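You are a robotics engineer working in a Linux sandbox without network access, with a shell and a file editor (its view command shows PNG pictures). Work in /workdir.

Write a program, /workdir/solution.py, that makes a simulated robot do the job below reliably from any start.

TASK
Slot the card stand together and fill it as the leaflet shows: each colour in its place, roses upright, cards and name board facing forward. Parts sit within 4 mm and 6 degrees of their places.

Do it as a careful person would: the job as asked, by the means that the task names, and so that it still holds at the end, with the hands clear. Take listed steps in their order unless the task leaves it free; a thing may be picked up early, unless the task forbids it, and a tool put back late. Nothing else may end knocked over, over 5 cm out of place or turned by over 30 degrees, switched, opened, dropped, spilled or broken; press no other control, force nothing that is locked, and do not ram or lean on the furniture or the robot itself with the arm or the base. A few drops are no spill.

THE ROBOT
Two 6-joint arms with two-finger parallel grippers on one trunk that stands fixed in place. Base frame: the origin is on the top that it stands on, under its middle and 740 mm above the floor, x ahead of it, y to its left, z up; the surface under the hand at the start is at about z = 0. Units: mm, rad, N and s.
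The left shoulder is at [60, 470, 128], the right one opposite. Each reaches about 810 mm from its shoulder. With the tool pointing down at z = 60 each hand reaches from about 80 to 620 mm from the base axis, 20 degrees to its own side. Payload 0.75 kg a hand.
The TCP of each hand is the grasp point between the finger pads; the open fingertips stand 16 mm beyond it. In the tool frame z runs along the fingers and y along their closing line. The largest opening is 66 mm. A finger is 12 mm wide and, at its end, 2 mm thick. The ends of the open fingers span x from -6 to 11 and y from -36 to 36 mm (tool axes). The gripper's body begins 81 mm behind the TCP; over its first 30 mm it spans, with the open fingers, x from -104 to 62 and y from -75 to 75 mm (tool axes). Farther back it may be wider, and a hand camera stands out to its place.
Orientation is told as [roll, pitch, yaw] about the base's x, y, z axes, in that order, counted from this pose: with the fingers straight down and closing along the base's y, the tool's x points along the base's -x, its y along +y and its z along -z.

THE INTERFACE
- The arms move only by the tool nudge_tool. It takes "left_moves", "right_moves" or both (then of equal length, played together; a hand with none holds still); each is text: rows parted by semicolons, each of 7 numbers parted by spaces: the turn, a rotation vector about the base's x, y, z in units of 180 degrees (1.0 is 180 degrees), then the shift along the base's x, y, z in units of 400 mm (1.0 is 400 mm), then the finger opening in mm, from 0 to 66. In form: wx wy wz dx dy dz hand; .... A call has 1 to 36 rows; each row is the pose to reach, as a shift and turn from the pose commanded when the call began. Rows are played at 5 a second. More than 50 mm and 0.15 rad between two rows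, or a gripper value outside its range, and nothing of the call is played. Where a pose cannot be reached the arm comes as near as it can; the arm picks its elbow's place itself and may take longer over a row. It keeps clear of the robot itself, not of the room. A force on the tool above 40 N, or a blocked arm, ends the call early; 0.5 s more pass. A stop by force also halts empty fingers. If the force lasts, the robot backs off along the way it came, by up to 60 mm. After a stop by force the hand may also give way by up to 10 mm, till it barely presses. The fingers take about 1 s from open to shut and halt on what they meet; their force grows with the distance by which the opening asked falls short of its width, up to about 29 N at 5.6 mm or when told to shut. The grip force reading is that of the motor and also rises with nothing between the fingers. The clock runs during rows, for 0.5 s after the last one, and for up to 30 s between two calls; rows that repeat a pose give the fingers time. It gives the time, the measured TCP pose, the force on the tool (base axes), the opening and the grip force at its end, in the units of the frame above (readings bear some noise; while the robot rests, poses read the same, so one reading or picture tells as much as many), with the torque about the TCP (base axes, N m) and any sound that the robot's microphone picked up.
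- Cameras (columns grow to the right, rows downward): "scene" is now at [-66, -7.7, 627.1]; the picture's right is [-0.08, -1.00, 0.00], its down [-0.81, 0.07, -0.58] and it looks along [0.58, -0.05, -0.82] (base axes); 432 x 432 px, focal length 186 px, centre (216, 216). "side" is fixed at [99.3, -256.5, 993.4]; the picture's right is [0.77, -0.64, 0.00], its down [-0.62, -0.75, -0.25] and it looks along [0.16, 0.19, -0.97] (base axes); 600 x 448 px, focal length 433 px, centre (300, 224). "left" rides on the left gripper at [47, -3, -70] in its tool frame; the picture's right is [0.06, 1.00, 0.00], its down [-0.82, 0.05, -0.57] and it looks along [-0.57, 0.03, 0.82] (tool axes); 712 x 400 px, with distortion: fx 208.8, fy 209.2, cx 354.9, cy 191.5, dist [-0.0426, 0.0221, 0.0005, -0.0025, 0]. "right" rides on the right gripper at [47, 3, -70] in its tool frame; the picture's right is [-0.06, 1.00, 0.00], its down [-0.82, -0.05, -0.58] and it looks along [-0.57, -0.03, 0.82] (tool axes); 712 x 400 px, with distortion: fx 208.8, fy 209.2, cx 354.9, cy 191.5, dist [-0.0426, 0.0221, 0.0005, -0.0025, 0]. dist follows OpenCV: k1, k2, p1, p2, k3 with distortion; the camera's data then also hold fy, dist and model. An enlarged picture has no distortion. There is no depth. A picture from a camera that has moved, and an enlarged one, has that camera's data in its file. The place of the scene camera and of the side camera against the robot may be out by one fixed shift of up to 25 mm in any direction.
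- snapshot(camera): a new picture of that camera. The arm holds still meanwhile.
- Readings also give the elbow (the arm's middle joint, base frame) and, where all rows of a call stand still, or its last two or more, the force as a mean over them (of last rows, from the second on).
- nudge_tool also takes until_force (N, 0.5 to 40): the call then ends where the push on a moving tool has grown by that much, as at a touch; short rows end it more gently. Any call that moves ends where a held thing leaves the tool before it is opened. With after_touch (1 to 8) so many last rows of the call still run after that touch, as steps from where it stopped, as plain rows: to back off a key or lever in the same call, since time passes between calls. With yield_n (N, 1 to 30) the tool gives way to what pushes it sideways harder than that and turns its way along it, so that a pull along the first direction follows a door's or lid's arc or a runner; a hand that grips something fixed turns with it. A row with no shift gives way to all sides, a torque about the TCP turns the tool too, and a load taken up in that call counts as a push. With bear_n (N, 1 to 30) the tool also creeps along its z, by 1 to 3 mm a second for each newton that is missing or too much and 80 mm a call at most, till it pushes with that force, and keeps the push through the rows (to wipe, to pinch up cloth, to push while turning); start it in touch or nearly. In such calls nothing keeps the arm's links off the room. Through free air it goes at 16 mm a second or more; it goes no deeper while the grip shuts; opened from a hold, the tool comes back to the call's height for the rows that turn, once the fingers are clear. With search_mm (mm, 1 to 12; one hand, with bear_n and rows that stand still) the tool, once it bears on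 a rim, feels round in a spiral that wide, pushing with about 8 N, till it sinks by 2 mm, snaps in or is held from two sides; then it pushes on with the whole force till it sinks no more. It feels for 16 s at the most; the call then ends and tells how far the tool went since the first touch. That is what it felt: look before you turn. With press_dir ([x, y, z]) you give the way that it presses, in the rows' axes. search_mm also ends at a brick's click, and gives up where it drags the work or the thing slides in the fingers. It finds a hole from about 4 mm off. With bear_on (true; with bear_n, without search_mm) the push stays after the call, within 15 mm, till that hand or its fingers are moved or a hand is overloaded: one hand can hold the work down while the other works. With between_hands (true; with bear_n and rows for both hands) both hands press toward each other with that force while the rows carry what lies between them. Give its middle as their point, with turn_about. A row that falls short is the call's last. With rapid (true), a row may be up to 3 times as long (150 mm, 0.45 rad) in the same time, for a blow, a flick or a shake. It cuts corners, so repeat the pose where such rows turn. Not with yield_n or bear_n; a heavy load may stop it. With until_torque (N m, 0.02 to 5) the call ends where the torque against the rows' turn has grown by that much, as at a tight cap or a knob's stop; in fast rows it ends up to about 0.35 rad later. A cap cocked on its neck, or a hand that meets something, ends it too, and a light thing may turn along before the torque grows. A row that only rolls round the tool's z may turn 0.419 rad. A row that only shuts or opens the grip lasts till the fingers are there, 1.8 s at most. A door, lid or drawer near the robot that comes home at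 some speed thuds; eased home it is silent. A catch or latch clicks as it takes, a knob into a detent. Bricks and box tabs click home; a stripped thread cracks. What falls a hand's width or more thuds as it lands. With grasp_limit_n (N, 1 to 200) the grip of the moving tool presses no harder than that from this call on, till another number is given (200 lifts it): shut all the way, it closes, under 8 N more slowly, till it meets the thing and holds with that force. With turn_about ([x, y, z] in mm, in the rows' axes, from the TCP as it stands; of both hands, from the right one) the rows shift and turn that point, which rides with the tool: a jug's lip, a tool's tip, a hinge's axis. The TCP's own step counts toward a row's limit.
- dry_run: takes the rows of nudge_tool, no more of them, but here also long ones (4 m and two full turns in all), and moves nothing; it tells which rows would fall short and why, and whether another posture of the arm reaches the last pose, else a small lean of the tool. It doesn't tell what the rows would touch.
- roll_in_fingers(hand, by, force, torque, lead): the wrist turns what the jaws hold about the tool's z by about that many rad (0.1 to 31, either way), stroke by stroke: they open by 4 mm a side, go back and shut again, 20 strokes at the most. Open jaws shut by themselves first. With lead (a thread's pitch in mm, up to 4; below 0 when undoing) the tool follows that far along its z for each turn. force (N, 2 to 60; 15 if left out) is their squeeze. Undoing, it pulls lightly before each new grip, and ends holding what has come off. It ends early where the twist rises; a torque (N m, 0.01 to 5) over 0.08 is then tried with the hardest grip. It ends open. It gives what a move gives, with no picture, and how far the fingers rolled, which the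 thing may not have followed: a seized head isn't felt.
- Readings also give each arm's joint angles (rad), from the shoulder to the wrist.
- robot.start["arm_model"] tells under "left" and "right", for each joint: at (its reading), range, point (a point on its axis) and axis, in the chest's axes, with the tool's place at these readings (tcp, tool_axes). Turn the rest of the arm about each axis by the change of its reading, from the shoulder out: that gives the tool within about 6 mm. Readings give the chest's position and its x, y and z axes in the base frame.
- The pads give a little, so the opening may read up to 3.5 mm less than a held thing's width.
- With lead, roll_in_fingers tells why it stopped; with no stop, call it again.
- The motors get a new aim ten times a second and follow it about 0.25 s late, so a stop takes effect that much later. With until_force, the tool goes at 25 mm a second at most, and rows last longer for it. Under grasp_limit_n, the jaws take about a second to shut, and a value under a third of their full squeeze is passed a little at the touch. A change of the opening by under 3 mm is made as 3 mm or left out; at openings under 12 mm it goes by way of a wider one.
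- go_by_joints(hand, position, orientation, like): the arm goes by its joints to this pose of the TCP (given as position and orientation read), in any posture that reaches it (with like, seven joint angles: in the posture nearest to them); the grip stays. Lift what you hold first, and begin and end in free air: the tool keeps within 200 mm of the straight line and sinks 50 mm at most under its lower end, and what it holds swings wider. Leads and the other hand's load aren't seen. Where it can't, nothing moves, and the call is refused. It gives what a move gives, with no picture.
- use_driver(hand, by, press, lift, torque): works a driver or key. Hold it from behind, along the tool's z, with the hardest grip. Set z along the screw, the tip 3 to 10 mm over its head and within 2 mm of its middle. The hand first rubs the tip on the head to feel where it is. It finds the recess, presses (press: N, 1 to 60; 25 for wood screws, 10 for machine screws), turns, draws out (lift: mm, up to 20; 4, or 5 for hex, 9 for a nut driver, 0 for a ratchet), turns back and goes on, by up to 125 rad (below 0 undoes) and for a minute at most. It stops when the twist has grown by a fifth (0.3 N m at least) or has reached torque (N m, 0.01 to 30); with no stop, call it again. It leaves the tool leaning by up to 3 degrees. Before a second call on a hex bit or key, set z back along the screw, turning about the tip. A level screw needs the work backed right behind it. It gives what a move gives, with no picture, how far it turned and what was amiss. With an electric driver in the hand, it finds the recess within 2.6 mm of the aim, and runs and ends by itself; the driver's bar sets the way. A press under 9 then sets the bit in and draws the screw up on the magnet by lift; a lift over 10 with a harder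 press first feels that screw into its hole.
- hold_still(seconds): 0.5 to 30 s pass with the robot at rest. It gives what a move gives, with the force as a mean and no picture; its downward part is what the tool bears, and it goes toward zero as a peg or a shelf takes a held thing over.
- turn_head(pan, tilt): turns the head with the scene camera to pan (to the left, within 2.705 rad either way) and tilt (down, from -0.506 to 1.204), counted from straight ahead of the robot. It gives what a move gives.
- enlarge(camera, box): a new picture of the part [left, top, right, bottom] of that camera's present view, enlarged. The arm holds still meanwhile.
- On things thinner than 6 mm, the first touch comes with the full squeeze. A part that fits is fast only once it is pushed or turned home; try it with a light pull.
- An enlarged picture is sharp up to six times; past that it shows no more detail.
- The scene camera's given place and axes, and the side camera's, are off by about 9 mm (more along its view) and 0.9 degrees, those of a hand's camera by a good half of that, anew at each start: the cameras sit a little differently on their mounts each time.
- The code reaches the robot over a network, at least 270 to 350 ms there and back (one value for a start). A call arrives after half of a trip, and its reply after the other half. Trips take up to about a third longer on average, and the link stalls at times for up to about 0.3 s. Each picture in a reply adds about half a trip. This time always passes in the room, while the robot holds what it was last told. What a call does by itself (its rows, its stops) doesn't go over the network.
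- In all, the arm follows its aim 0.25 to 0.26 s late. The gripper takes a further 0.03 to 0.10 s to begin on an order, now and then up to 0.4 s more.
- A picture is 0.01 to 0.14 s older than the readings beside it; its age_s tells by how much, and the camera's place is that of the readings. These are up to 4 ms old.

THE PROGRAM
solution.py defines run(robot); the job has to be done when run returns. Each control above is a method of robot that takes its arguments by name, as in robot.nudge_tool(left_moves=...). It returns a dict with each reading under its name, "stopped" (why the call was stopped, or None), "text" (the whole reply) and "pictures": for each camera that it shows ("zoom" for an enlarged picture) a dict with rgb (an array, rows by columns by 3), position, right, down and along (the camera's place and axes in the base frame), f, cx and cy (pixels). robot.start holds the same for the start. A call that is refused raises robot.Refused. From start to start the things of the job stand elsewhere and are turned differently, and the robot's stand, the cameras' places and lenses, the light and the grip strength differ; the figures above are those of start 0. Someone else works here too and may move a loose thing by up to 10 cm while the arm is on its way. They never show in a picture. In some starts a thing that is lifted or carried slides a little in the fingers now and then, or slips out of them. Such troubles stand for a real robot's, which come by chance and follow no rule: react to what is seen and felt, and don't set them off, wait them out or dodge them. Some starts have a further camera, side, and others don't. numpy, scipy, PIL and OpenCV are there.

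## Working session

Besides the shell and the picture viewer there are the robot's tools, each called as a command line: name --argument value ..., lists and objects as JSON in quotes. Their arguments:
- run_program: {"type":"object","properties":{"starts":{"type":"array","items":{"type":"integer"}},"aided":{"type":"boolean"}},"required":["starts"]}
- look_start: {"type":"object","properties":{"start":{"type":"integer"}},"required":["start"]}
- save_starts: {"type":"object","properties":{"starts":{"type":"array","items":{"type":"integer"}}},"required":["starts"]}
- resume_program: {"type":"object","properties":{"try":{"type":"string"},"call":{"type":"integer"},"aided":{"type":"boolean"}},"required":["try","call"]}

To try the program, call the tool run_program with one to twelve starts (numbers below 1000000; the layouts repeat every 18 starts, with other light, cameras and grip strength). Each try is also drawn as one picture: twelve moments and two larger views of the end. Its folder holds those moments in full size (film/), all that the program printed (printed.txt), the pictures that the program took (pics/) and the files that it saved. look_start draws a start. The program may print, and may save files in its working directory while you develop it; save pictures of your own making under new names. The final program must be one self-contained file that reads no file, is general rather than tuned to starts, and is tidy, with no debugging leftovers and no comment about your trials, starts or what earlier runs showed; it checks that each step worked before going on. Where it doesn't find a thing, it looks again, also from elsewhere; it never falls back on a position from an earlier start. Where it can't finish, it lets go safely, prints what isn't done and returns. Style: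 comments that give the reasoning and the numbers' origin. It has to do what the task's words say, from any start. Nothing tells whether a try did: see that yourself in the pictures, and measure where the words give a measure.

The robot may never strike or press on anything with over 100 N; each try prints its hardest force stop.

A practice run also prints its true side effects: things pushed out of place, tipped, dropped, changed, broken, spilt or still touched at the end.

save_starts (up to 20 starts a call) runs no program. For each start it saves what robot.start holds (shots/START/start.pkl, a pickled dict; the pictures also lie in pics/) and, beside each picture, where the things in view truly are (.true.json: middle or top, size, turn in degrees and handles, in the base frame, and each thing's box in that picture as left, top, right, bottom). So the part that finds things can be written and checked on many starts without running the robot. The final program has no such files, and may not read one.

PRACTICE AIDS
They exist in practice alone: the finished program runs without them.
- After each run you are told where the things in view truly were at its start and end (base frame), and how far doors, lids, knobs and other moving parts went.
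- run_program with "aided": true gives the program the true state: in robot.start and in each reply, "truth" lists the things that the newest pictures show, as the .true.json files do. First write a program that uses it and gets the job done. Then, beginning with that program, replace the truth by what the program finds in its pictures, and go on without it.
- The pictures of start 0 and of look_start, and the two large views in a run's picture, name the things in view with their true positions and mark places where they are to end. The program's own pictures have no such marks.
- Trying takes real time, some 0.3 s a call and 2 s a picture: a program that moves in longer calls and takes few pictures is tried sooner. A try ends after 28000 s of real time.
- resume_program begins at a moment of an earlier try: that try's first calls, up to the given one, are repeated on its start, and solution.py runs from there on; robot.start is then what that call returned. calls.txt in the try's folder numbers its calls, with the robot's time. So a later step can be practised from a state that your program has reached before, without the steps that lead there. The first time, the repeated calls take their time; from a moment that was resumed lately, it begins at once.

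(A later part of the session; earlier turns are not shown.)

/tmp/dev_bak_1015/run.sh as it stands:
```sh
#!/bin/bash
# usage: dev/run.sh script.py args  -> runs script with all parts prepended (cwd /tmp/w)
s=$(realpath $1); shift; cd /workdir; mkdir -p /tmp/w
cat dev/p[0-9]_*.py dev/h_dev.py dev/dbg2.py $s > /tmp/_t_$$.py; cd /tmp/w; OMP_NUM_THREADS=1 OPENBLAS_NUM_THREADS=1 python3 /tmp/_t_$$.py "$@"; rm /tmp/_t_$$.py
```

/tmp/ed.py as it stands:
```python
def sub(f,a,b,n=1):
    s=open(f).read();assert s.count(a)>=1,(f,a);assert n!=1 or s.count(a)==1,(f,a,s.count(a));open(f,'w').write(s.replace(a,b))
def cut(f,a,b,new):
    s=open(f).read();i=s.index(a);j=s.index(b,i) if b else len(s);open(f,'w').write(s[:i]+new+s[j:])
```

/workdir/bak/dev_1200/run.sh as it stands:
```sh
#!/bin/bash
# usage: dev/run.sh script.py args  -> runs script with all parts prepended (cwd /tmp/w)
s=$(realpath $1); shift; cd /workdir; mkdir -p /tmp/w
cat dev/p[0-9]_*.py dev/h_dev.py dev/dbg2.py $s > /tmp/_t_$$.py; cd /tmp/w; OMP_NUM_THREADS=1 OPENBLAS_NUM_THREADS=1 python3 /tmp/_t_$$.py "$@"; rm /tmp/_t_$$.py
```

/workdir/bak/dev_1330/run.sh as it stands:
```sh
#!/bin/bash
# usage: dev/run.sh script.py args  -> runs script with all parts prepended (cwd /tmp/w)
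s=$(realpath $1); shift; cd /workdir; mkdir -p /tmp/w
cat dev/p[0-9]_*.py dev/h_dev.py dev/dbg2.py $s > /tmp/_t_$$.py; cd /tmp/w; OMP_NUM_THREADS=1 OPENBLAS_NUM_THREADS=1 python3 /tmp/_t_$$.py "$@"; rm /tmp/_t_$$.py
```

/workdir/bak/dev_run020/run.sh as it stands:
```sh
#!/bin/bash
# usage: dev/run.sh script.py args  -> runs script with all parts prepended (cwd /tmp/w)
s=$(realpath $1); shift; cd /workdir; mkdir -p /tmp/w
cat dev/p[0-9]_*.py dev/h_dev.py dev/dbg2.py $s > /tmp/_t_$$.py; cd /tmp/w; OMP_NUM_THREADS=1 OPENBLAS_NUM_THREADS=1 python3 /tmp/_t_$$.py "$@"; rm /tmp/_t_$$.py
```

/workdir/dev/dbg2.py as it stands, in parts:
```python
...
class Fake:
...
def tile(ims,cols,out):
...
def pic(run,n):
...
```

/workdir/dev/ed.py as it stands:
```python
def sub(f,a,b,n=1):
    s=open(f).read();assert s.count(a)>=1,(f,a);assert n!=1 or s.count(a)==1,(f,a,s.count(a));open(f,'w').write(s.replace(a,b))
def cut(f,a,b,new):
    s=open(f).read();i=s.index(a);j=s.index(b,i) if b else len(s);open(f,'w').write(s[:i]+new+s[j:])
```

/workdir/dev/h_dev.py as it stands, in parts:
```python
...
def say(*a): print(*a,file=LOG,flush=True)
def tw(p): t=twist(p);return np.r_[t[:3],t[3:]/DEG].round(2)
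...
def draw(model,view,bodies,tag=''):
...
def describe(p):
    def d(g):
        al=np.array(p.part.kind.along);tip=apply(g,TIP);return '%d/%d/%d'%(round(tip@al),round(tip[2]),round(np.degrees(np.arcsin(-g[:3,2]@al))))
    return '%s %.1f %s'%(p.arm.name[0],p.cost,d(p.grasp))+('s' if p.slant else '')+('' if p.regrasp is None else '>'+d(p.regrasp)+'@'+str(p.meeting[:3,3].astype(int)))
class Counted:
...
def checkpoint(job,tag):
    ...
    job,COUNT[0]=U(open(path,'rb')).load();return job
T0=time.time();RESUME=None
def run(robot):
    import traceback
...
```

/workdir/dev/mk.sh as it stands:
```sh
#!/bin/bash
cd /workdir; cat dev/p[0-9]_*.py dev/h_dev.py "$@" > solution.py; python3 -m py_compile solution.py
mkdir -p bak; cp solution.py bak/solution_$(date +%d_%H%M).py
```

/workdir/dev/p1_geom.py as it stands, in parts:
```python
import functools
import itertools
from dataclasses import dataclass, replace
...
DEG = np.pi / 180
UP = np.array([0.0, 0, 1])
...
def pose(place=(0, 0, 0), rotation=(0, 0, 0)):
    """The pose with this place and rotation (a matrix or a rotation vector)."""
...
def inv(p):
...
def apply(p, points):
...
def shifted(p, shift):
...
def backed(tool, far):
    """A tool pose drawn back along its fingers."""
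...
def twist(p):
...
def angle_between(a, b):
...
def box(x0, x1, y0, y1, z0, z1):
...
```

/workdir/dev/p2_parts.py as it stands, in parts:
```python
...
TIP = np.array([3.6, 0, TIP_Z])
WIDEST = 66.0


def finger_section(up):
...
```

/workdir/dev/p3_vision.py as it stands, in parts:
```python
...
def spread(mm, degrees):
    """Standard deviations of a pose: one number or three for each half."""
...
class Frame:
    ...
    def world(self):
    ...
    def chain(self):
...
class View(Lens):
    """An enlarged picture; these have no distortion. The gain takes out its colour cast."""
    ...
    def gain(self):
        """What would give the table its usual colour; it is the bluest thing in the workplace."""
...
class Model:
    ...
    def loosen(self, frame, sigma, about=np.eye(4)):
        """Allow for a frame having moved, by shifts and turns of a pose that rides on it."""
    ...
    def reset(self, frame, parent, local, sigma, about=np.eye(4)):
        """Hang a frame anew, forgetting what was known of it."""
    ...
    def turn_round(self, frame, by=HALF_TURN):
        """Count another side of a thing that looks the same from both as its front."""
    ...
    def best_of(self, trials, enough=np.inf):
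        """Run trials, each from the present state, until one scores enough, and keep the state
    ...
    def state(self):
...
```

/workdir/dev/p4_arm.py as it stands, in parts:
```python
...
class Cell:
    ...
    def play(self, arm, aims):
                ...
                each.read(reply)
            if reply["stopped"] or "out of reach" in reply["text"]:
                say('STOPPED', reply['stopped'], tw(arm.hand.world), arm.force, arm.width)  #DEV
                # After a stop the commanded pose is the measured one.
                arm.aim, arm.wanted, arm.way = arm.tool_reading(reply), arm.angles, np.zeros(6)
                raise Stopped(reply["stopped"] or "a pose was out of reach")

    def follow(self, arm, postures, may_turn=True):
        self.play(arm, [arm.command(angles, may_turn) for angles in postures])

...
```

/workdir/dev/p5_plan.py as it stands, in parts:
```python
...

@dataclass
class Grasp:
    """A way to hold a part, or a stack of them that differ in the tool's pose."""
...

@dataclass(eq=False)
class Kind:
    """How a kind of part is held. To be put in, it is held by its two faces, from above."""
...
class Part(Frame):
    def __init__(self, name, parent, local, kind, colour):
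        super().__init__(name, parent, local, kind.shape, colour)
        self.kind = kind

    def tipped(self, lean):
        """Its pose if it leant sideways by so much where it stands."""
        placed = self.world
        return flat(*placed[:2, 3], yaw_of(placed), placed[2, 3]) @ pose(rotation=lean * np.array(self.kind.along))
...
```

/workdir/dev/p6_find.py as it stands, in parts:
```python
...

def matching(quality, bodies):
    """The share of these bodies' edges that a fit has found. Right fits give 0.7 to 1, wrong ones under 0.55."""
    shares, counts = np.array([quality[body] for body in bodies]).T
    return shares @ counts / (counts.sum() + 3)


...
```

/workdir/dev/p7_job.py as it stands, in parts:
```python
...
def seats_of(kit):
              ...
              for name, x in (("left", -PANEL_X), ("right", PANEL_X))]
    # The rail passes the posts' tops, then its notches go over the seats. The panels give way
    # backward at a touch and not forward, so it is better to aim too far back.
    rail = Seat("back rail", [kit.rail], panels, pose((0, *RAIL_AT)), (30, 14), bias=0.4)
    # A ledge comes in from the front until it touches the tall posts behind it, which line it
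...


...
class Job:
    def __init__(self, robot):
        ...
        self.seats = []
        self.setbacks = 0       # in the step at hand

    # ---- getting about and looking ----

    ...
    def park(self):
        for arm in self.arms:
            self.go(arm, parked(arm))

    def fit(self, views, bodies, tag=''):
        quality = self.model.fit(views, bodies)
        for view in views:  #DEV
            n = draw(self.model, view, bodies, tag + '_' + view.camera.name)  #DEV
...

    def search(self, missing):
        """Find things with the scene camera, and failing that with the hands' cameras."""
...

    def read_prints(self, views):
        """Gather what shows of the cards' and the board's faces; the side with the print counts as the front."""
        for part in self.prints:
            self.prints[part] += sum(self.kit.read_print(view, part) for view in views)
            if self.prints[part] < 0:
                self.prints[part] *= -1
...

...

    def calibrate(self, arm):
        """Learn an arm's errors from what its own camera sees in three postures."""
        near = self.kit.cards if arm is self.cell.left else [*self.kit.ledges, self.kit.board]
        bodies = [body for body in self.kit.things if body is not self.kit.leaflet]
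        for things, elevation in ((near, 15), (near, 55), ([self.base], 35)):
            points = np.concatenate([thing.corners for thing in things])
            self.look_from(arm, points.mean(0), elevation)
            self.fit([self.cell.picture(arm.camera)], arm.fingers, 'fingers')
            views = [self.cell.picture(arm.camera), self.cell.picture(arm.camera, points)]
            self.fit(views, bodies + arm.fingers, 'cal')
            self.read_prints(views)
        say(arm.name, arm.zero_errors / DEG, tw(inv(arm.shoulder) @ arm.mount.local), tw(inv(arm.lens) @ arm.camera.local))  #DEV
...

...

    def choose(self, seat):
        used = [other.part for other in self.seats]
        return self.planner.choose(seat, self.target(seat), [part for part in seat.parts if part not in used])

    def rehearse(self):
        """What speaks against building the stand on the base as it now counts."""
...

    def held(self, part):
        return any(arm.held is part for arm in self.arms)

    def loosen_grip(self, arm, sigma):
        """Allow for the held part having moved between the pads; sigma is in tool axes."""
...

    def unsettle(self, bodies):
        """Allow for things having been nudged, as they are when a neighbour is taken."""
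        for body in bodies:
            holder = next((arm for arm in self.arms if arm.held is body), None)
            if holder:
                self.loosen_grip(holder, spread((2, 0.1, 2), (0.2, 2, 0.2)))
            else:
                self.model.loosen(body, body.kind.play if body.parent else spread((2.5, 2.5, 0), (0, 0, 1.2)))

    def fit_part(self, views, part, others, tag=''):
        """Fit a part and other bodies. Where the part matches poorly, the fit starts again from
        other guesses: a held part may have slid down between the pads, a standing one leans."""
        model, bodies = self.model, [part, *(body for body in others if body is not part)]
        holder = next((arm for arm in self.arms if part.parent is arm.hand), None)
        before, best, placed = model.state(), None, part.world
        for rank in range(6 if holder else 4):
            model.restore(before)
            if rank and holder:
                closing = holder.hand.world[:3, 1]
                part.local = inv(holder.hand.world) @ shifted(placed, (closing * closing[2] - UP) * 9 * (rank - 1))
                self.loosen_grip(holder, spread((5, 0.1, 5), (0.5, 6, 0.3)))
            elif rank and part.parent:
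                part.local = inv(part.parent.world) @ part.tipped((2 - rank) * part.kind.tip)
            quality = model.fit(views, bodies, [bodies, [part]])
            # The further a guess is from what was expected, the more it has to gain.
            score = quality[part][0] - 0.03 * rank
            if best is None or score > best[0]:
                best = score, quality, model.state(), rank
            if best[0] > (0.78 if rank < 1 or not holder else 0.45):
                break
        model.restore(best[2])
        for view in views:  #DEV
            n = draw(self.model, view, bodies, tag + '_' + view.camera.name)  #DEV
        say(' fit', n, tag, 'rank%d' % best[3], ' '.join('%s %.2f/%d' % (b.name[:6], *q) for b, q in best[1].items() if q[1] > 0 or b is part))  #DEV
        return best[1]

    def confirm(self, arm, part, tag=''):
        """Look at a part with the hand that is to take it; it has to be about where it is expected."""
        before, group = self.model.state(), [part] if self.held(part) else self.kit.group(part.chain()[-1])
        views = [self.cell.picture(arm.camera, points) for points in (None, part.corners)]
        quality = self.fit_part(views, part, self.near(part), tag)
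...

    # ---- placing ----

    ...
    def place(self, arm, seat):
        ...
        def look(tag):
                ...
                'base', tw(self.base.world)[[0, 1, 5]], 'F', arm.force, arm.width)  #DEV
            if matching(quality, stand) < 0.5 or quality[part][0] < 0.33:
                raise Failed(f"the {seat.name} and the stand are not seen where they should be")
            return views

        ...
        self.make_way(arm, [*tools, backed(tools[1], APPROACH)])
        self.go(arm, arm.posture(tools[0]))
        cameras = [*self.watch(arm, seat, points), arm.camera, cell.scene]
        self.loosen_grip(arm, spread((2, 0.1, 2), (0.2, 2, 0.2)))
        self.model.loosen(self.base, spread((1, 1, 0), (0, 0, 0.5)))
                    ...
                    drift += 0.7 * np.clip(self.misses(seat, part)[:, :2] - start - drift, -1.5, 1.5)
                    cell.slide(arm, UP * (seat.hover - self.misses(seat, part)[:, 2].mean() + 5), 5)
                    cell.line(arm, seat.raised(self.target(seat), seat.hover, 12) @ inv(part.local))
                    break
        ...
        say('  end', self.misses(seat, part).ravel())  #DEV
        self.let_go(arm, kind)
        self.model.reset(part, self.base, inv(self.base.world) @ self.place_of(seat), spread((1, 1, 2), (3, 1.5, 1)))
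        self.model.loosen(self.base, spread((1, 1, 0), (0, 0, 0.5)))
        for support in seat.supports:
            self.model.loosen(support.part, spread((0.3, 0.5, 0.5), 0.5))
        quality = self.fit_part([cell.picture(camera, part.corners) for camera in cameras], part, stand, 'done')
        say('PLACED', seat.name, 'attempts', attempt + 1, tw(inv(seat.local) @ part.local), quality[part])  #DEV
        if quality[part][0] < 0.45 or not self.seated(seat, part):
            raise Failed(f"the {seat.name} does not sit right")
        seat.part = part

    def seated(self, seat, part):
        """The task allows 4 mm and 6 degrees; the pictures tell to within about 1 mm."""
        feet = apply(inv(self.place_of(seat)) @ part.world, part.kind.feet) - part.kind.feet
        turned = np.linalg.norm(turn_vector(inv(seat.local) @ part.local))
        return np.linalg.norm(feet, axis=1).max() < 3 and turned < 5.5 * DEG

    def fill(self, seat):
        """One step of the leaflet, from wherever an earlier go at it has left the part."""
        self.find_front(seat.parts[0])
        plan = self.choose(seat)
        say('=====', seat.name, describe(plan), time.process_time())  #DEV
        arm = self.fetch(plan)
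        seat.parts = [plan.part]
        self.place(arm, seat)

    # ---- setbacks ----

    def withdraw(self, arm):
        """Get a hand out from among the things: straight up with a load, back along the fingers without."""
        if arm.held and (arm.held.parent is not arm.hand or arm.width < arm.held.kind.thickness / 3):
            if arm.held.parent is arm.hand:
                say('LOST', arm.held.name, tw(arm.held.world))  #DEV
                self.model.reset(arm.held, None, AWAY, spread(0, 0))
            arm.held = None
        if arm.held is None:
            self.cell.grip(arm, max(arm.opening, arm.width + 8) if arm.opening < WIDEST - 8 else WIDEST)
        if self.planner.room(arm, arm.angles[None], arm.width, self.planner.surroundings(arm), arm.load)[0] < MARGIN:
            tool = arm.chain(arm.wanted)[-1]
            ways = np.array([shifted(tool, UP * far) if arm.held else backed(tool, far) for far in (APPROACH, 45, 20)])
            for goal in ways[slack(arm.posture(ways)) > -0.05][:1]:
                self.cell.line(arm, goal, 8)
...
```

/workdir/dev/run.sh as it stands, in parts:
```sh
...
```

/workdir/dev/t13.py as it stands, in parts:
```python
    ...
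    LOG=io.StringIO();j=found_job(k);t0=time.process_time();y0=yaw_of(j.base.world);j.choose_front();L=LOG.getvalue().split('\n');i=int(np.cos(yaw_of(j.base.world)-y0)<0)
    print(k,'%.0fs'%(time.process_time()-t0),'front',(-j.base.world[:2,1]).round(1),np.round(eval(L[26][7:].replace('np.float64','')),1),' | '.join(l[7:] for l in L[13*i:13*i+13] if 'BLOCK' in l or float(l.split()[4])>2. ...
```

```bash
cd /workdir/dev; cat > /tmp/e2.py <<'E'
from ed import *
f='p7_job.py'
sub(f,'''    # The rail passes the posts' tops, then its notches go over the seats. The panels give way
    # backward at a touch and not forward, so it is better to aim too far back.
    rail = Seat("back rail", [kit.rail], panels, pose((0, *RAIL_AT)), (30, 14), bias=0.4)''',
'''    # The rail passes the posts' tops, then its notches go over the seats.
    rail = Seat("back rail", [kit.rail], panels, pose((0, *RAIL_AT)), (30, 14))''')
sub(f,'''        self.setbacks = 0       # in the step at hand
''','''        self.setbacks = 0       # in the step at hand
        self.doubtful = {}      # parts that have to be sought, with where each was last known
''')
cut(f,'    def search(self, missing):','    def read_prints(','''    def search(self):
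        """Find what stands on the table with the scene camera, and failing that with the
        hands' cameras. Gives the things that are not found."""
        self.park()
        # Six overlapping tiles enlarge the workplace about 2.5 times.
        tiles = [box(*xs, *ys, 0, 40) for xs in ((-80, 320), (260, 680)) for ys in ((-620, -150), (-230, 230), (150, 560))]
        views, missing = [self.cell.picture(self.cell.scene, tile) for tile in tiles], self.kit.roots
        for _ in range(2):
            missing = [root for root in missing if not self.kit.locate(root, views, self.doubtful)]
        self.read_prints(views)
        for x, arm in itertools.product((330, 170), self.arms):
            if missing and arm.held is None:
                centre = np.array([x, 200 * arm.side, 80])
                self.look_from(arm, centre, 15)
                views = [self.cell.picture(arm.camera, box(-size, size, -size, size, -80, 0) + centre) for size in (400, 170)]
                missing = [root for root in missing if not self.kit.locate(root, views, self.doubtful)]
                self.go(arm, parked(arm))
        return missing

''')
sub(f,'''        for part in self.prints:
            self.prints[part] += sum(self.kit.read_print(view, part) for view in views)
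''','''        for part in self.prints:
            self.prints[part] += sum(self.kit.read_print(view, part) for view in views if not part.fallen)
''')
sub(f,'''    def calibrate(self, arm):''','''    def fit_fingers(self, arm):
        """The fingers show how the camera sits on its hand. Tells whether both were found:
        against clutter the fit may take one edge for another."""
        def trial():
            return min(share for share, _ in self.fit([view], arm.fingers, 'fingers').values())

        view, before = self.cell.picture(arm.camera), self.model.state()
        found = self.model.best_of([trial] * 6, 0.6) > 0.42
        if not found:
            self.model.restore(before)
        return found

    def calibrate(self, arm):''')
sub(f,'''            self.fit([self.cell.picture(arm.camera)], arm.fingers, 'fingers')
            views = [self.cell.picture(arm.camera), self.cell.picture(arm.camera, points)]
            self.fit(views, bodies + arm.fingers, 'cal')
''','''            if self.fit_fingers(arm):
                fingers = arm.fingers
            views = [self.cell.picture(arm.camera), self.cell.picture(arm.camera, points)]
            self.fit(views, bodies + fingers, 'cal')
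''')
sub(f,'''        bodies = [body for body in self.kit.things if body is not self.kit.leaflet]
        for things, elevation in''','''        bodies, fingers = [body for body in self.kit.things if body is not self.kit.leaflet], []
        for things, elevation in''')
sub(f,'''        self.go(arm, parked(arm))

    # ---- planning ----''','''        self.go(arm, parked(arm))
        if not fingers:
            raise Failed(f"the {arm.name} hand's camera does not show its fingers")

    # ---- planning ----''')
cut(f,'    def choose(self, seat):','    def rehearse(','''    def spare(self, seat):
        """The parts that are still to be had for a seat."""
        return [part for part in seat.parts if all(part is not other.part for other in self.seats)]

    def choose(self, seat):
        return self.planner.choose(seat, self.target(seat), self.spare(seat))

''')
sub(f,'''                used = [other.part for other in self.seats]
                total, seat.part = total + 100, next(part for part in seat.parts if part not in used)
''','''                total, seat.part = total + 100, self.spare(seat)[0]
''')
cut(f,'    def held(self, part):','    def loosen_grip(','''    def holder_of(self, part):
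        return next((arm for arm in self.arms if part.parent is arm.hand), None)

''')
cut(f,'    def unsettle(self','    # ---- placing ----','''    def unsettle(self, bodies):
        """Allow for things having been nudged, as they are when a neighbour is taken."""
        for body in bodies:
            if self.holder_of(body):
                self.loosen_grip(self.holder_of(body), spread((2, 0.1, 2), (0.2, 2, 0.2)))
            elif body.parent:
                self.model.loosen(body, body.kind.play)
            else:
                self.model.loosen(body, spread((2.5, 2.5, body.fallen), (body.fallen, body.fallen, 1.2)),
                                  inv(body.world) @ pose(body.middle))

    def fit_part(self, views, part, others, tag=''):
        """Fit a part and other bodies. Where the part matches poorly, the fit starts again from
        other guesses: a held part may have slid down or swung between the pads, a standing one leans."""
        model, bodies = self.model, [part, *(body for body in others if body is not part)]
        holder, guesses = self.holder_of(part), [part.local]
        if holder:
            down = holder.hand.world[2, :3] * [-1, 0, -1]
            guesses += [pose(TIP + down * slide, (0, swing * DEG, 0)) @ pose(-TIP) @ part.local for slide, swing in
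                        ((0, 0), (9, 0), (18, 0), (27, 0), (36, 0), (4, 20), (4, -20), (4, 40), (4, -40))]
        elif part.parent:
            guesses += [inv(part.parent.world) @ part.tipped(lean * part.kind.tip) for lean in (1, 0, -1)]
        before, best = model.state(), None
        for rank, guess in enumerate(guesses + [part.local] * (4 - len(guesses))):
            model.restore(before)
            part.local = guess
            if rank and holder:
                self.loosen_grip(holder, spread((5, 0.1, 5), (0.5, 6, 0.3)))
            quality = model.fit(views, bodies, [bodies, [part]])
            # The further a guess is from what was expected, the more it has to gain.
            score = quality[part][0] - 0.03 * min(rank, 5)
            if best is None or score > best[0]:
                best = score, quality, model.state(), rank
            if best[0] > (0.78 if rank < 1 or not holder else 0.45):
                break
        model.restore(best[2])
        for view in views:  #DEV
            n = draw(self.model, view, bodies, tag + '_' + view.camera.name)  #DEV
        say(' fit', n, tag, 'rank%d' % best[3], ' '.join('%s %.2f/%d' % (b.name[:6], *q) for b, q in best[1].items() if q[1] > 0 or b is part))  #DEV
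        return best[1]

    def confirm(self, arm, part, tag=''):
        """Look at a part with the hand that is to take it; it has to be about where it is expected."""
        before, held = self.model.state(), self.holder_of(part)
        group = [part] if held else self.kit.group(part.chain()[-1])
        views = [self.cell.picture(arm.camera, points) for points in (None, part.corners)]
        quality = self.fit_part(views, part, self.near(part), tag)
        # A thing that was moved along its length still matches in part. After a fresh search, less will do.
        least = 0.5 if self.setbacks or held or part.fallen else 0.75 if part.parent is None else 0.62
        if quality[part][0] < 0.4 or matching(quality, [body for body in group if body in quality]) < least:
            self.model.restore(before)
            self.miss(part, "is not where it was")

    def grasp(self, arm, part, grasp):
        """Close a hand on a part, wherever that is: at rest or in the other hand."""
        cell = self.cell

        def goal():
            return grasp.on(part)

        self.make_way(arm, [backed(goal(), APPROACH), goal(), shifted(goal(), UP * part.kind.rise)])
        arm.opening = grasp.opening
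        self.go(arm, arm.posture(backed(goal(), APPROACH)))
        expected = goal()
        self.unsettle(self.near(part))
        self.confirm(arm, part, 'pre')
        say(' moved', tw(inv(expected) @ goal()))  #DEV
        if np.linalg.norm((goal() - expected)[:3, 3]) > 4:
            cell.line(arm, backed(goal(), APPROACH))
        cell.line(arm, backed(goal(), DIP))
        arm.learn_sag(0.7)
        self.confirm(arm, part, 'close')
        tips = TIP + np.outer((-20, 20), (1, 0, 0))
        for count in range(3):
            free = cell.settle(arm, [backed(goal(), far) for far in (DIP, 0, -DIP)], tips, 1.2)
            self.unsettle([part])
            self.confirm(arm, part, 'at')
            say(' grasp miss', tw(pose(-TIP) @ inv(goal()) @ arm.hand.world @ pose(TIP)))  #DEV
            if np.linalg.norm(apply(goal(), tips) - apply(arm.hand.world, tips), axis=1).max() < 2.8 + count:
                break
            if not free:
                arm.learn_sag(0.4)
        else:
            self.miss(part, "does not come between the fingers")
        cell.grip(arm, 0)
        say(' width', arm.width)  #DEV
        # The pads give by up to 3.5 mm.
        if not max(grasp.width - 3.5, 0.5) < arm.width < grasp.width + 1.5:
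            self.miss(part, "has not been gripped")
        if not self.holder_of(part):
            part.home = part.parent, part.local
        # The pads centre and square the part; where it lies along them stays as it was seen.
        off = twist(pose(-TIP) @ inv(arm.hand.world) @ goal() @ pose(TIP)) * [1, 0, 1, 0, 1, 0]
        self.model.reset(part, arm.hand, pose(TIP) @ pose(off[:3], off[3:]) @ pose(-TIP) @ inv(grasp.tool), spread(0, 0))
        arm.held = part
        self.loosen_grip(arm, spread((1, 0.4, 1), (1, 1.5, 0.7)))

    def take(self, arm, part, grasp):
        self.grasp(arm, part, grasp)
        self.cell.slide(arm, UP * part.kind.rise, 8)
        self.fit_part([self.cell.picture(arm.camera, part.corners)], part, [], 'held')
        say(' in hand', tw(pose(-TIP) @ part.local @ grasp.tool @ pose(TIP)), arm.width)  #DEV
        HOOK(self, 'lifted', arm)  #DEV

    def let_go(self, arm):
        arm.held = None
        self.cell.grip(arm, release_width(arm.width + 1))
        self.cell.line(arm, backed(arm.chain(arm.wanted)[-1], APPROACH), 8)

    def fetch(self, plan):
        """Take the part, and pass it on if the plan says so."""
        arm, part = plan.arm, plan.part
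        if arm.held is None:
            self.take(arm, part, plan.grasp)
        if plan.regrasp is not None:
            self.go(arm, arm.posture(plan.meeting @ inv(part.local)))
            self.grasp(self.cell.other(arm), part, plan.regrasp)
            self.let_go(arm)
        if plan.turned:
            self.model.turn_round(part)

''')
sub(f,'''            if matching(quality, stand) < 0.5 or quality[part][0] < 0.33:
                raise Failed(f"the {seat.name} and the stand are not seen where they should be")
''','''            self.check_stand(quality)
            if quality[part][0] < 0.33:
                self.miss(part, "is not seen in the fingers")
''')
sub(f,'''                    cell.slide(arm, UP * (seat.hover - self.misses(seat, part)[:, 2].mean() + 5), 5)
''','''                    # A part that has tilted is wedged, and would take a panel up with it.
                    height = self.misses(seat, part)[:, 2].max() + 1
                    if np.ptp(self.misses(seat, part)[:, 2]) > 2:
                        cell.line(arm, seat.raised(self.target(seat), height) @ inv(part.local), 4)
                    cell.slide(arm, UP * (seat.hover - self.misses(seat, part)[:, 2].mean() + 5), 5)
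''')
sub(f,'''        self.go(arm, arm.posture(tools[0]))
        cameras =''','''        self.go(arm, arm.posture(tools[0]))
        HOOK(self, 'arrived', arm)  #DEV
        cameras =''')
cut(f,'        self.let_go(arm, kind)\n',None,'''        self.model.reset(part, self.base, inv(self.base.world) @ self.place_of(seat), spread((1, 1, 2), (3, 1.5, 1)))
        self.doubtful[part] = part.middle
        self.let_go(arm)
        self.model.loosen(self.base, spread((1, 1, 0), (0, 0, 0.5)))
        for support in seat.supports:
            self.model.loosen(support.part, spread((0.3, 0.5, 0.5), 0.5))
        quality = self.fit_part([cell.picture(camera, part.corners) for camera in cameras], part, stand, 'done')
        say('PLACED', seat.name, 'attempts', attempt + 1, tw(inv(seat.local) @ part.local), quality[part])  #DEV
        if quality[part][0] < 0.45 or not self.seated(seat, part):
            self.miss(part, "does not sit right")
        del self.doubtful[part]
        seat.part = part

    def seated(self, seat, part):
        """The task allows 4 mm and 6 degrees; the pictures tell to within about 1 mm."""
        feet = apply(inv(self.place_of(seat)) @ part.world, part.kind.feet) - part.kind.feet
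        return np.linalg.norm(feet, axis=1).max() < 3 and angle_between(self.base.world @ seat.local, part.world) < 5.5 * DEG

    def check_stand(self, quality):
        """A part that is in full view shows more than a seventh of its edges, however faint they are."""
        if matching(quality, self.kit.group(self.base)) < 0.5:
            raise Failed("the stand is not where it was")
        for seat in self.seats:
            if seat.part and quality[seat.part][1] > 45 and quality[seat.part][0] < 0.15:
                self.miss(seat.part, "has left its place")

    def fill(self, seat):
        """One step of the leaflet, from wherever an earlier go at it has left the part."""
        holder, parts = self.cell.holder, self.spare(seat)
        if holder and holder.held not in parts:
            self.set_down(holder)
        part = holder.held if holder else max(parts, key=lambda part: part.fallen)
        if part.fallen:
            self.pick_up(part)
        self.find_front(part)
        for _ in range(4):
            plan = self.choose(seat)
            say('=====', seat.name, describe(plan), time.process_time())  #DEV
            self.fetch(plan)
            if plan.final:
                seat.parts = [plan.part]
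                return self.place(self.cell.holder, seat)
        raise Failed(f"the {seat.name} cannot be got the right way up")

    # ---- setbacks ----

    def miss(self, part, words):
        self.doubtful[part] = part.middle
        raise Failed(f"the {part.name} {words}")

    def lose(self, part):
        say('LOST', part.name, tw(part.world))  #DEV
        self.doubtful.setdefault(part, part.middle)
        self.model.reset(part, None, AWAY, spread(0, 0))
        part.fallen = True

    def withdraw(self, arm):
        """Get a hand out from among the things: straight up with a load, back along the fingers without."""
        if arm.held and arm.held.parent is arm.hand and arm.width < 0.5:
            self.lose(arm.held)
        if not arm.held or arm.held.parent is not arm.hand:
            arm.held = None
            self.cell.grip(arm, min(max(arm.opening, arm.gripped + 8), WIDEST))
        if self.planner.room(arm, arm.angles[None], arm.width, self.planner.surroundings(arm), arm.load)[0] < MARGIN:
            tool = arm.chain(arm.wanted)[-1]
            ways = np.array([shifted(tool, UP * far) if arm.held else backed(tool, far) for far in (APPROACH, 45, 20)])
            for goal in ways[slack(arm.posture(ways)) > -0.05][:1]:
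                self.cell.line(arm, goal, 8)

    def views_of(self, points, elevation):
        """Pictures of some points from the scene camera and from each free hand."""
        free = [arm for arm in self.arms if arm.held is None and self.look_from(arm, points.mean(0), elevation)]
        return [self.cell.picture(camera, points) for camera in (self.cell.scene, *(arm.camera for arm in free))]

    def seek(self, part, seat):
        """Find a part that is in doubt. It may be where it was thought to be, back where it came
        from or in its seat; else it has fallen, and lies any way round."""
        model, centre = self.model, self.doubtful[part] * [1, 1, 0]
        others = [thing for thing in self.kit.things if thing not in (part, self.kit.leaflet) and not is_away(thing)]
        places = [] if part.fallen else [(part.parent, part.local)]
        places += [place for place in (part.home, (self.base, seat.local)) if place and part.upright]

        def fitted(parent, local, sigma):
            model.reset(part, parent, local, sigma, pose(part.shape.middle))
            return matching(self.fit_part(views, part, [], 'seek'), [part], 12)

        def oriented():
            model.loosen(part, spread(2, 2), pose(part.shape.middle))
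            return self.kit.orient(views, part)

        self.lose(part)
        for reach, elevation in ((100, 25), (100, 50), (220, 35), (450, 15)):
            views = self.views_of(box(-1, 1, -1, 1, 0, 1) * (reach + 50, reach + 50, 100) + centre, elevation)
            self.fit(views, others, 'stock')
            lost = model.state()
            if model.best_of([functools.partial(fitted, *place, part.kind.play + spread(1.5, 1)) for place in places]) > 0.62:
                part.fallen = False
                return
            model.restore(lost)
            guesses = resting_poses(model, views, part, self.planner.obstacles(part), centre, reach, 6)
            if model.best_of(functools.partial(fitted, None, guess, spread(4, 4)) for guess in guesses) > 0.3:
                views = self.views_of(part.corners, 35)
                if oriented() > 0.55:
                    say('FOUND', part.name, part.middle, part.world[:3, :3].ravel())  #DEV
                    part.upright = False
                    return
            model.restore(lost)
        raise Failed(f"the {part.name} is not to be found")

    def pick_up(self, part):
        """Take a fallen part, and turn it to the scene camera until it is clear which way round it is."""
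        if not self.holder_of(part):
            arm, grasp = self.planner.rescue(part)
            say('===== rescue', part.name, arm.name, grasp.width, apply(grasp.tool, TIP), grasp.tool[:3, 2])  #DEV
            self.take(arm, part, grasp)
        arm = self.holder_of(part)
        self.go(self.cell.other(arm), parked(self.cell.other(arm)))
        for _ in range(3):
            self.go(arm, self.planner.display(arm))
            views = [self.cell.picture(camera, part.corners) for camera in (self.cell.scene, arm.camera)]
            self.unsettle([part])
            self.fit_part(views, part, [], 'shown')
            self.unsettle([part])
            if self.kit.orient(views, part) > 0.5 and (part not in self.prints or self.kit.read_print(views[0], part) > 0
                                                       and apply(inv(part.world), self.cell.scene.world[:3, 3])[1] < 0):
                part.fallen, part.upright = False, True
                return
        raise Failed(f"it does not show which way round the {part.name} is")

    def set_down(self, arm):
        part, tool = arm.held, self.planner.free_spot(arm)
        self.go(arm, arm.posture(shifted(tool, UP * 50)))
        self.cell.line(arm, tool, 8)
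        self.lose(part)
        self.let_go(arm)
        raise Failed(f"the {part.name} had to be put down")

    def recover(self):
        """Draw back, and see afresh where everything is."""
        for arm in sorted(self.arms, key=lambda arm: arm.held is not None):
            self.withdraw(arm)
        if not self.seats:
            return
        for root in self.search():
            if isinstance(root, Part):
                self.doubtful.setdefault(root, root.middle)
        for part in list(self.doubtful):
            seat = min((seat for seat in self.seats if part in seat.parts and seat.part in (part, None)),
                       key=lambda seat: seat.part is None)
            if not self.holder_of(part):
                self.seek(part, seat)
                bears = any(other.part and seat in other.supports for other in self.seats)
                standing = part.parent is self.base and all(support.part for support in seat.supports)
                seat.part = part if standing and (bears or self.seated(seat, part)) else None
            del self.doubtful[part]

    # ---- the whole ----

    def prepare(self):
        missing = self.search()
        if missing:
            raise Failed("not found: " + ", ".join(root.name for root in missing))
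        self.planner.mark_neighbours()
        for arm in self.arms:
            self.calibrate(arm)
        say(np.round(list(self.prints.values()), 1))  #DEV
        self.seats = seats_of(self.kit)
        self.choose_front()

    def step(self):
        """Do the next thing, and tell whether that was the last."""
        holder, empty = self.cell.holder, [seat for seat in self.seats if seat.part is None]
        if not self.seats:
            self.prepare()
        elif empty:
            # A part that is in hand goes in before an earlier step is put right, if it can.
            self.fill(min(empty, key=lambda seat: not (holder and holder.held in seat.parts
                                                       and all(support.part for support in seat.supports))))
        else:
            self.park()
            stand = self.kit.group(self.base)
            self.check_stand(self.fit([self.cell.picture(self.cell.scene, np.concatenate([body.corners for body in stand]))],
                                      stand, 'final'))
            return True
        return False

    def work(self):
        # 13 steps leave room for as many setbacks again and more.
        for _ in range(40):
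            try:
                checkpoint(self, str(sum(seat.part is not None for seat in self.seats)))  #DEV
                if self.setbacks:
                    self.recover()
                if self.step():
                    return
                self.setbacks = 0
            except (Failed, Stopped, Blocked) as trouble:
                say('SETBACK', repr(trouble))  #DEV
                print("Setback:", trouble)
                self.setbacks += 1
                if self.setbacks > 5:
                    break
        self.give_up()

    def give_up(self):
        for action in (*(functools.partial(self.withdraw, arm) for arm in self.arms),
                       lambda: self.cell.holder and self.set_down(self.cell.holder), self.park):
            with contextlib.suppress(Failed, Stopped, Blocked):
                action()
        print("Not done:", ", ".join(seat.name for seat in self.seats if seat.part is None)
              or ("the last check" if self.seats else "any of the steps"))


def run(robot):
    Job(robot).work()
''')
sub('p1_geom.py','import functools\n','import contextlib\nimport functools\n')
sub('p6_find.py','''def matching(quality, bodies):
    """The share of these bodies' edges that a fit has found. Right fits give 0.7 to 1, wrong ones under 0.55."""''','''def matching(quality, bodies, unseen=3):
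    """The share of these bodies' edges that a fit has found, counting some more as missed so that a
    glimpse proves little. Right fits give 0.7 to 1, wrong ones under 0.55."""''')
sub('p6_find.py','counts.sum() + 3)','counts.sum() + unseen)')
sub('p5_plan.py','''        self.kind = kind

    def tipped''','''        self.kind = kind
        self.home = None        # the frame and the pose that it was taken from
        self.upright = True

    def tipped''')
sub('p5_plan.py','@dataclass\nclass Seat:','@dataclass(eq=False)\nclass Seat:')
sub('h_dev.py',"return '%s %.1f %s'%(p.arm.name[0],p.cost,d(p.grasp))+('s' if p.slant else '')+('' if p.regrasp is None else '>'+d(p.regrasp)+'@'+str(p.meeting[:3,3].astype(int)))",
"return '%s %.1f %s'%(p.arm.name[0],p.cost,d(p.grasp.tool))+('s' if p.grasp.slant else '')+('' if p.regrasp is None else '>'+d(p.regrasp.tool)+'@'+str(p.meeting[:3,3].astype(int)))+('' if p.final else ' partial')")
sub('h_dev.py',"T0=time.time();RESUME=None","T0=time.time();RESUME=None\ndef HOOK(job,when,arm): pass")
E
python3 /tmp/e2.py; grep -n "LOST" -B4 ../runs/0{18,19,20}_*/log.txt | grep STOPPED | sed 's/.*one \[/[/'
```

```text
[ 411.65  -23.45   79.19  101.6  -148.29   -0.2 ] [3.8 5.8 1.8] 0.0
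```

save_starts --starts '[52]'

```text
shots/52: start.pkl, pics/000_scene.true.json, pics/000_right.true.json, pics/000_left.true.json, pics/000_side.true.json
```

```bash
cd /workdir/dev; cat > /tmp/e3.py <<'E'
from ed import *
f='p7_job.py'
sub('p5_plan.py','''        self.home = None        # the frame and the pose that it was taken from
        self.upright = True
''','''        self.home = parent, local       # where it stood last
''')
sub(f,'''        if not self.holder_of(part):
            part.home = part.parent, part.local
        # The pads''','''        # The pads''')
sub(f,'''        self.model.reset(part, arm.hand, pose(TIP) @ pose(off[:3], off[3:]) @ pose(-TIP) @ inv(grasp.tool), spread(0, 0))
''','''        self.rehang(part, arm.hand, pose(TIP) @ pose(off[:3], off[3:]) @ pose(-TIP) @ inv(grasp.tool))
''')
sub(f,'''    def loosen_grip(self, arm, sigma):''','''    def rehang(self, part, parent, local):
        if not part.fallen and not self.holder_of(part):
            part.home = part.parent, part.local
        self.model.reset(part, parent, local, spread(0, 0))

    def loosen_grip(self, arm, sigma):''')
sub(f,'''        self.model.reset(part, None, AWAY, spread(0, 0))
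        part.fallen = True
''','''        self.rehang(part, None, AWAY)
        part.fallen = True
''')
sub(f,"self.go(arm, arm.posture(plan.meeting @ inv(part.local)))","self.go(arm, arm.posture(plan.meeting @ plan.grasp.tool))")
sub(f,"max(grasp.width - 3.5, 0.5) <","max(grasp.width - 3.5, EMPTY) <")
cut(f,'    def withdraw(self, arm):','        if self.planner.room(arm, arm.angles[None]','''    def withdraw(self, arm):
        """Get a hand out from among the things: straight up with a load, back along the fingers without."""
        for each in self.arms:
            if each.held and each.held.parent is each.hand and each.width < EMPTY:
                self.lose(each.held)
            if each.held and each.held.parent is not each.hand:
                each.held = None
        if arm.held is None:
            self.cell.grip(arm, min(max(arm.opening, arm.width + 8), WIDEST))
''')
sub(f,'''        places = [] if part.fallen else [(part.parent, part.local)]
        places += [place for place in (part.home, (self.base, seat.local)) if place and part.upright]
''','')
sub(f,'''        """Find a part that is in doubt. It may be where it was thought to be, back where it came
        from or in its seat; else it has fallen, and lies any way round."""''','''        """Find a part that is in doubt. It may be where it stood last, or in its seat;
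        else it has fallen, and lies any way round."""''')
cut(f,'        def oriented():','    def pick_up(','''        self.lose(part)
        for reach, elevation in ((100, 25), (100, 50), (220, 35), (450, 15)):
            views = self.views_of(box(-1, 1, -1, 1, 0, 1) * (reach + 50, reach + 50, 100) + centre, elevation)
            self.fit(views, others, 'stock')
            lost = model.state()
            if model.best_of(functools.partial(fitted, *place, part.kind.play + spread(1.5, 1))
                             for place in (part.home, (self.base, seat.local))) > 0.62:
                part.fallen = False
                return
            model.restore(lost)
            guesses = resting_poses(model, views, part, self.planner.obstacles(part), centre, reach, 6)
            if model.best_of(functools.partial(fitted, None, guess, spread(4, 4)) for guess in guesses) > 0.3:
                views = self.views_of(part.corners, 35)
                model.loosen(part, spread(2, 2), pose(part.shape.middle))
                if self.kit.orient(views, part) > 0.55:
                    say('FOUND', part.name, part.middle, part.world[:3, :3].ravel())  #DEV
                    return
            self.lose(part)
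        raise Failed(f"the {part.name} is not to be found")

''')
sub(f,'''            if self.kit.orient(views, part) > 0.5 and (part not in self.prints or self.kit.read_print(views[0], part) > 0
                                                       and apply(inv(part.world), self.cell.scene.world[:3, 3])[1] < 0):
                part.fallen, part.upright = False, True
                return
''','''            share = self.kit.orient(views, part)
            say('SHOWN', share, part.world[:3, :3].ravel())  #DEV
            # A plain back does not tell which way up the print is.
            if share > 0.5 and (part not in self.prints or (inv(part.world) @ self.cell.scene.world)[1, 3] < 0):
                part.fallen = False
                return
''')
sub(f,'''            if not self.holder_of(part):
                self.seek(part, seat)
''','''            if self.holder_of(part):
                part.fallen |= self.setbacks > 2
            else:
                self.seek(part, seat)
''')
f='p4_arm.py'
sub(f,'''            if reply["stopped"] or "out of reach" in reply["text"]:
''','''            if reply["stopped"] or "out of reach" in reply["text"]:
''')
sub(f,'''                raise Stopped(reply["stopped"] or "a pose was out of reach")
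''','''                raise Stopped(reply["stopped"] or "a pose was out of reach")
            if any(each.held and each.width < EMPTY for each in self.arms):
                raise Stopped("the held part has left the fingers")
''')
sub('p2_parts.py','WIDEST = 66.0\n','WIDEST = 66.0\nEMPTY = 0.6     # shut on a card, the fingers read 1.5 mm or more\n')
E
python3 /tmp/e3.py
cat > t20.py <<'E'
p=pic('020_start52',14)
for seed in range(6):
    j=Job(Fake(52));j.model.random=np.random.default_rng(seed)
    arm=min(j.arms,key=lambda a:np.linalg.norm(a.shoulder[:3,3]-p['position']))
    for a in j.arms: a.set_links(parked(a))
    arm.set_tool(camera_pose(p)@inv(arm.lens));v=View(p,arm.camera,j.cell.gains[arm.camera]);s=j.model.state();out=[]
    for k in range(6):
        j.model.restore(s);q=j.model.fit([v],arm.fingers);out.append([round(x[0],2) for x in q.values()]+list(tw(inv(arm.lens)@arm.camera.local)[:3].round(0)))
    print(arm.name,np.array(out).tolist())
E
./run.sh t20.py; (for g in "0 1 2" "3 4 5" "6 7 8" "9 10 11" "12 13 14" "15 16 17"; do ./run.sh t13.py $g & done; wait) 2>&1 | cut -c1-260
```

```text
3 11s front [0. 1.] [13.1 11.7] red card l 5.5 17/77/20>-34/81/-30@[420   0  65]
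4 9s front [-1.  -0.3] [14.2  2.8] 
5 10s front [-1.  0.] [26.7 19.8] right panel l 9.6 20/62/-30s>52/85/20@[ 280 -110   51] | green card l 2.7 -34/77/-30 | yellow card l 4.3 -17/77/-20>34/77/30@[280 110  65]
9 9s front [0.1 1. ] [ 8.1 14.3] 
10 11s front [0.2 1. ] [  9.8 117.7] 
11 11s front [ 0.4 -0.9] [8.2 8.5] 
12 11s front [0.3 1. ] [6.2 6.5] 
13 10s front [ 0.1 -1. ] [5.2 6.3] 
14 11s front [ 0.1 -1. ] [ 14.2 116.2] back rail r 4.5 20/26/20>-20/26/-30@[ 280 -110   90] | back ledge l 8.1 45/21/0s
15 11s front [0.2 1. ] [13.3 16.5] red card l 5.2 17/77/20>-34/81/-30@[420   0  65]
16 10s front [ 0.1 -1. ] [10.8 17. ] 
17 10s front [-0.2 -1. ] [6.9 6.6] 
6 10s front [-0.2 -1. ] [11.   6.7] 
7 9s front [-0.3 -1. ] [25.2 10.7] back ledge r 8.6 -20/21/-40>45/21/0@[210   0  95]
8 12s front [-0.1  1. ] [15.4 13.1] purple card r 2.8 17/81/50 | red card l 5.6 17/77/20>-34/81/-30@[350 110  65]
0 11s front [0.5 0.8] [12.8 14.9] right panel l 5.0 20/62/-20s
1 11s front [-0.  1.] [135.6  12.2] red card r 2.9 17/81/50
2 12s front [-0.1  1. ] [121.2   9.2] Traceback (most recent call last):
  File "/tmp/_t_7863.py", line 2592, in <module>
    j=Job(Fake(52));j.model.random=np.random.default_rng(seed)
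          ~~~~^^^^
  File "/tmp/_t_7863.py", line 2561, in __init__
    def __init__(s,k): s.start=load(k)
                               ~~~~^^^
  File "/tmp/_t_7863.py", line 2573, in load
    s=_load(k);s['truth']=survey(k)[1];return s
                          ~~~~~~^^^
  File "/tmp/_t_7863.py", line 2568, in survey
    out,tr,w=pickle.load(open('/workdir/data/survey%d.pkl'%k,'rb'));th={}
                         ~~~~^^^^^^^^^^^^^^^^^^^^^^^^^^^^^^^^^^^^^
FileNotFoundError: [Errno 2] No such file or directory: '/workdir/data/survey52.pkl'
```

```bash
cd /workdir/dev; sed -i '1i load=_load' t20.py; ./run.sh t20.py | sed 's/np.float64//g'
```

```text
left [[0.13, 0.52, 3.0, 1.0, -1.0], [0.11, 0.52, 3.0, 1.0, -1.0], [0.13, 0.52, 3.0, 1.0, -1.0], [0.08, 0.52, 3.0, 1.0, -1.0], [0.08, 0.52, 3.0, 1.0, -1.0], [0.08, 0.52, 3.0, 1.0, -1.0]]
left [[0.11, 0.52, 3.0, 1.0, -1.0], [0.11, 0.52, 3.0, 1.0, -1.0], [0.11, 0.52, 3.0, 1.0, -1.0], [0.11, 0.52, 3.0, 1.0, -1.0], [0.13, 0.52, 3.0, 1.0, -1.0], [0.08, 0.52, 3.0, 1.0, -1.0]]
left [[0.11, 0.52, 3.0, 1.0, -1.0], [0.08, 0.52, 3.0, 1.0, -1.0], [0.11, 0.52, 3.0, 1.0, -1.0], [0.08, 0.52, 2.0, 1.0, -1.0], [0.08, 0.52, 3.0, 1.0, -1.0], [0.11, 0.52, 3.0, 1.0, -1.0]]
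left [[0.13, 0.52, 3.0, 1.0, -1.0], [0.08, 0.52, 3.0, 1.0, -1.0], [0.13, 0.52, 3.0, 1.0, -1.0], [0.08, 0.52, 3.0, 1.0, -1.0], [0.11, 0.52, 3.0, 1.0, -1.0], [0.08, 0.52, 3.0, 1.0, -1.0]]
left [[0.11, 0.52, 2.0, 1.0, -1.0], [0.08, 0.52, 3.0, 1.0, -1.0], [0.08, 0.52, 3.0, 1.0, -1.0], [0.11, 0.52, 3.0, 1.0, -1.0], [0.11, 0.52, 3.0, 1.0, -1.0], [0.11, 0.52, 2.0, 1.0, -1.0]]
left [[0.08, 0.52, 3.0, 1.0, -1.0], [0.11, 0.52, 3.0, 1.0, -1.0], [0.08, 0.52, 3.0, 1.0, -1.0], [0.13, 0.52, 3.0, 1.0, -1.0], [0.08, 0.52, 3.0, 1.0, -1.0], [0.08, 0.52, 2.0, 1.0, -1.0]]
```

```bash
cd /workdir/dev; cat > t20.py <<'E'
load=_load
p=pic('020_start52',14)
j=Job(Fake(52))
arm=min(j.arms,key=lambda a:np.linalg.norm(a.shoulder[:3,3]-p['position']))
for a in j.arms: a.set_links(parked(a))
arm.set_tool(camera_pose(p)@inv(arm.lens));v=View(p,arm.camera,j.cell.gains[arm.camera]);s=j.model.state();ims=[]
for d in np.r_[np.zeros((1,3)),np.eye(3)*4,-np.eye(3)*4]:
    j.model.restore(s);arm.camera.local=arm.camera.local@pose(d);q=j.model.fit([v],arm.fingers);print(d,np.array([x for x in q.values()]).ravel(),tw(inv(arm.lens)@arm.camera.local))
    n=draw(j.model,v,arm.fingers,'x');ims.append(cv2.imread('fit/%03d_x.jpg'%n)[130:400,130:580])
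tile(ims,3,'/tmp/v.png')
E
./run.sh t20.py; grep -h "^left\|^right" ../runs/020_start52/log.txt | head -3
```

```text
[0. 0. 0.] [ 0.13 11.9   0.52 12.  ] [ 2.58  0.71 -1.14  0.14 -0.   -0.25]
[4. 0. 0.] [ 0.11 11.9   0.52 12.  ] [ 2.59  0.67 -0.98  0.15  0.01 -0.22]
[0. 4. 0.] [ 0.11 12.2   0.52 12.  ] [ 2.62  0.81 -1.2   0.19 -0.01 -0.22]
[0. 0. 4.] [ 0.73 12.25  0.67 12.25] [-2.61 -2.72 15.75  0.56 -0.09  0.09]
[-4. -0. -0.] [ 0.22 14.    0.28 13.73] [-4.1   2.97 -2.82  0.41  0.12 -0.16]
[-0. -4. -0.] [ 0.11 11.9   0.53 11.75] [ 2.32  0.41 -0.74  0.11  0.11 -0.38]
[-0. -0. -4.] [ 0.06 12.2   0.52 12.  ] [ 2.69  0.81 -1.56  0.15  0.01 -0.27]
left [-0.43  0.39  0.98 -0.27  0.04 -2.86] [ 0.95 -1.04 -4.94 -1.1   1.34 -0.1 ] [ 2.05  0.57 -0.66  0.21  0.22 -0.34]
right [-0.09  0.51 -0.17  0.24  1.13 -5.68] [-0.02  3.67 -0.16 -0.09 -0.36 -0.02] [ 0.35  1.91  0.17  0.21 -0.29 -0.22]
```

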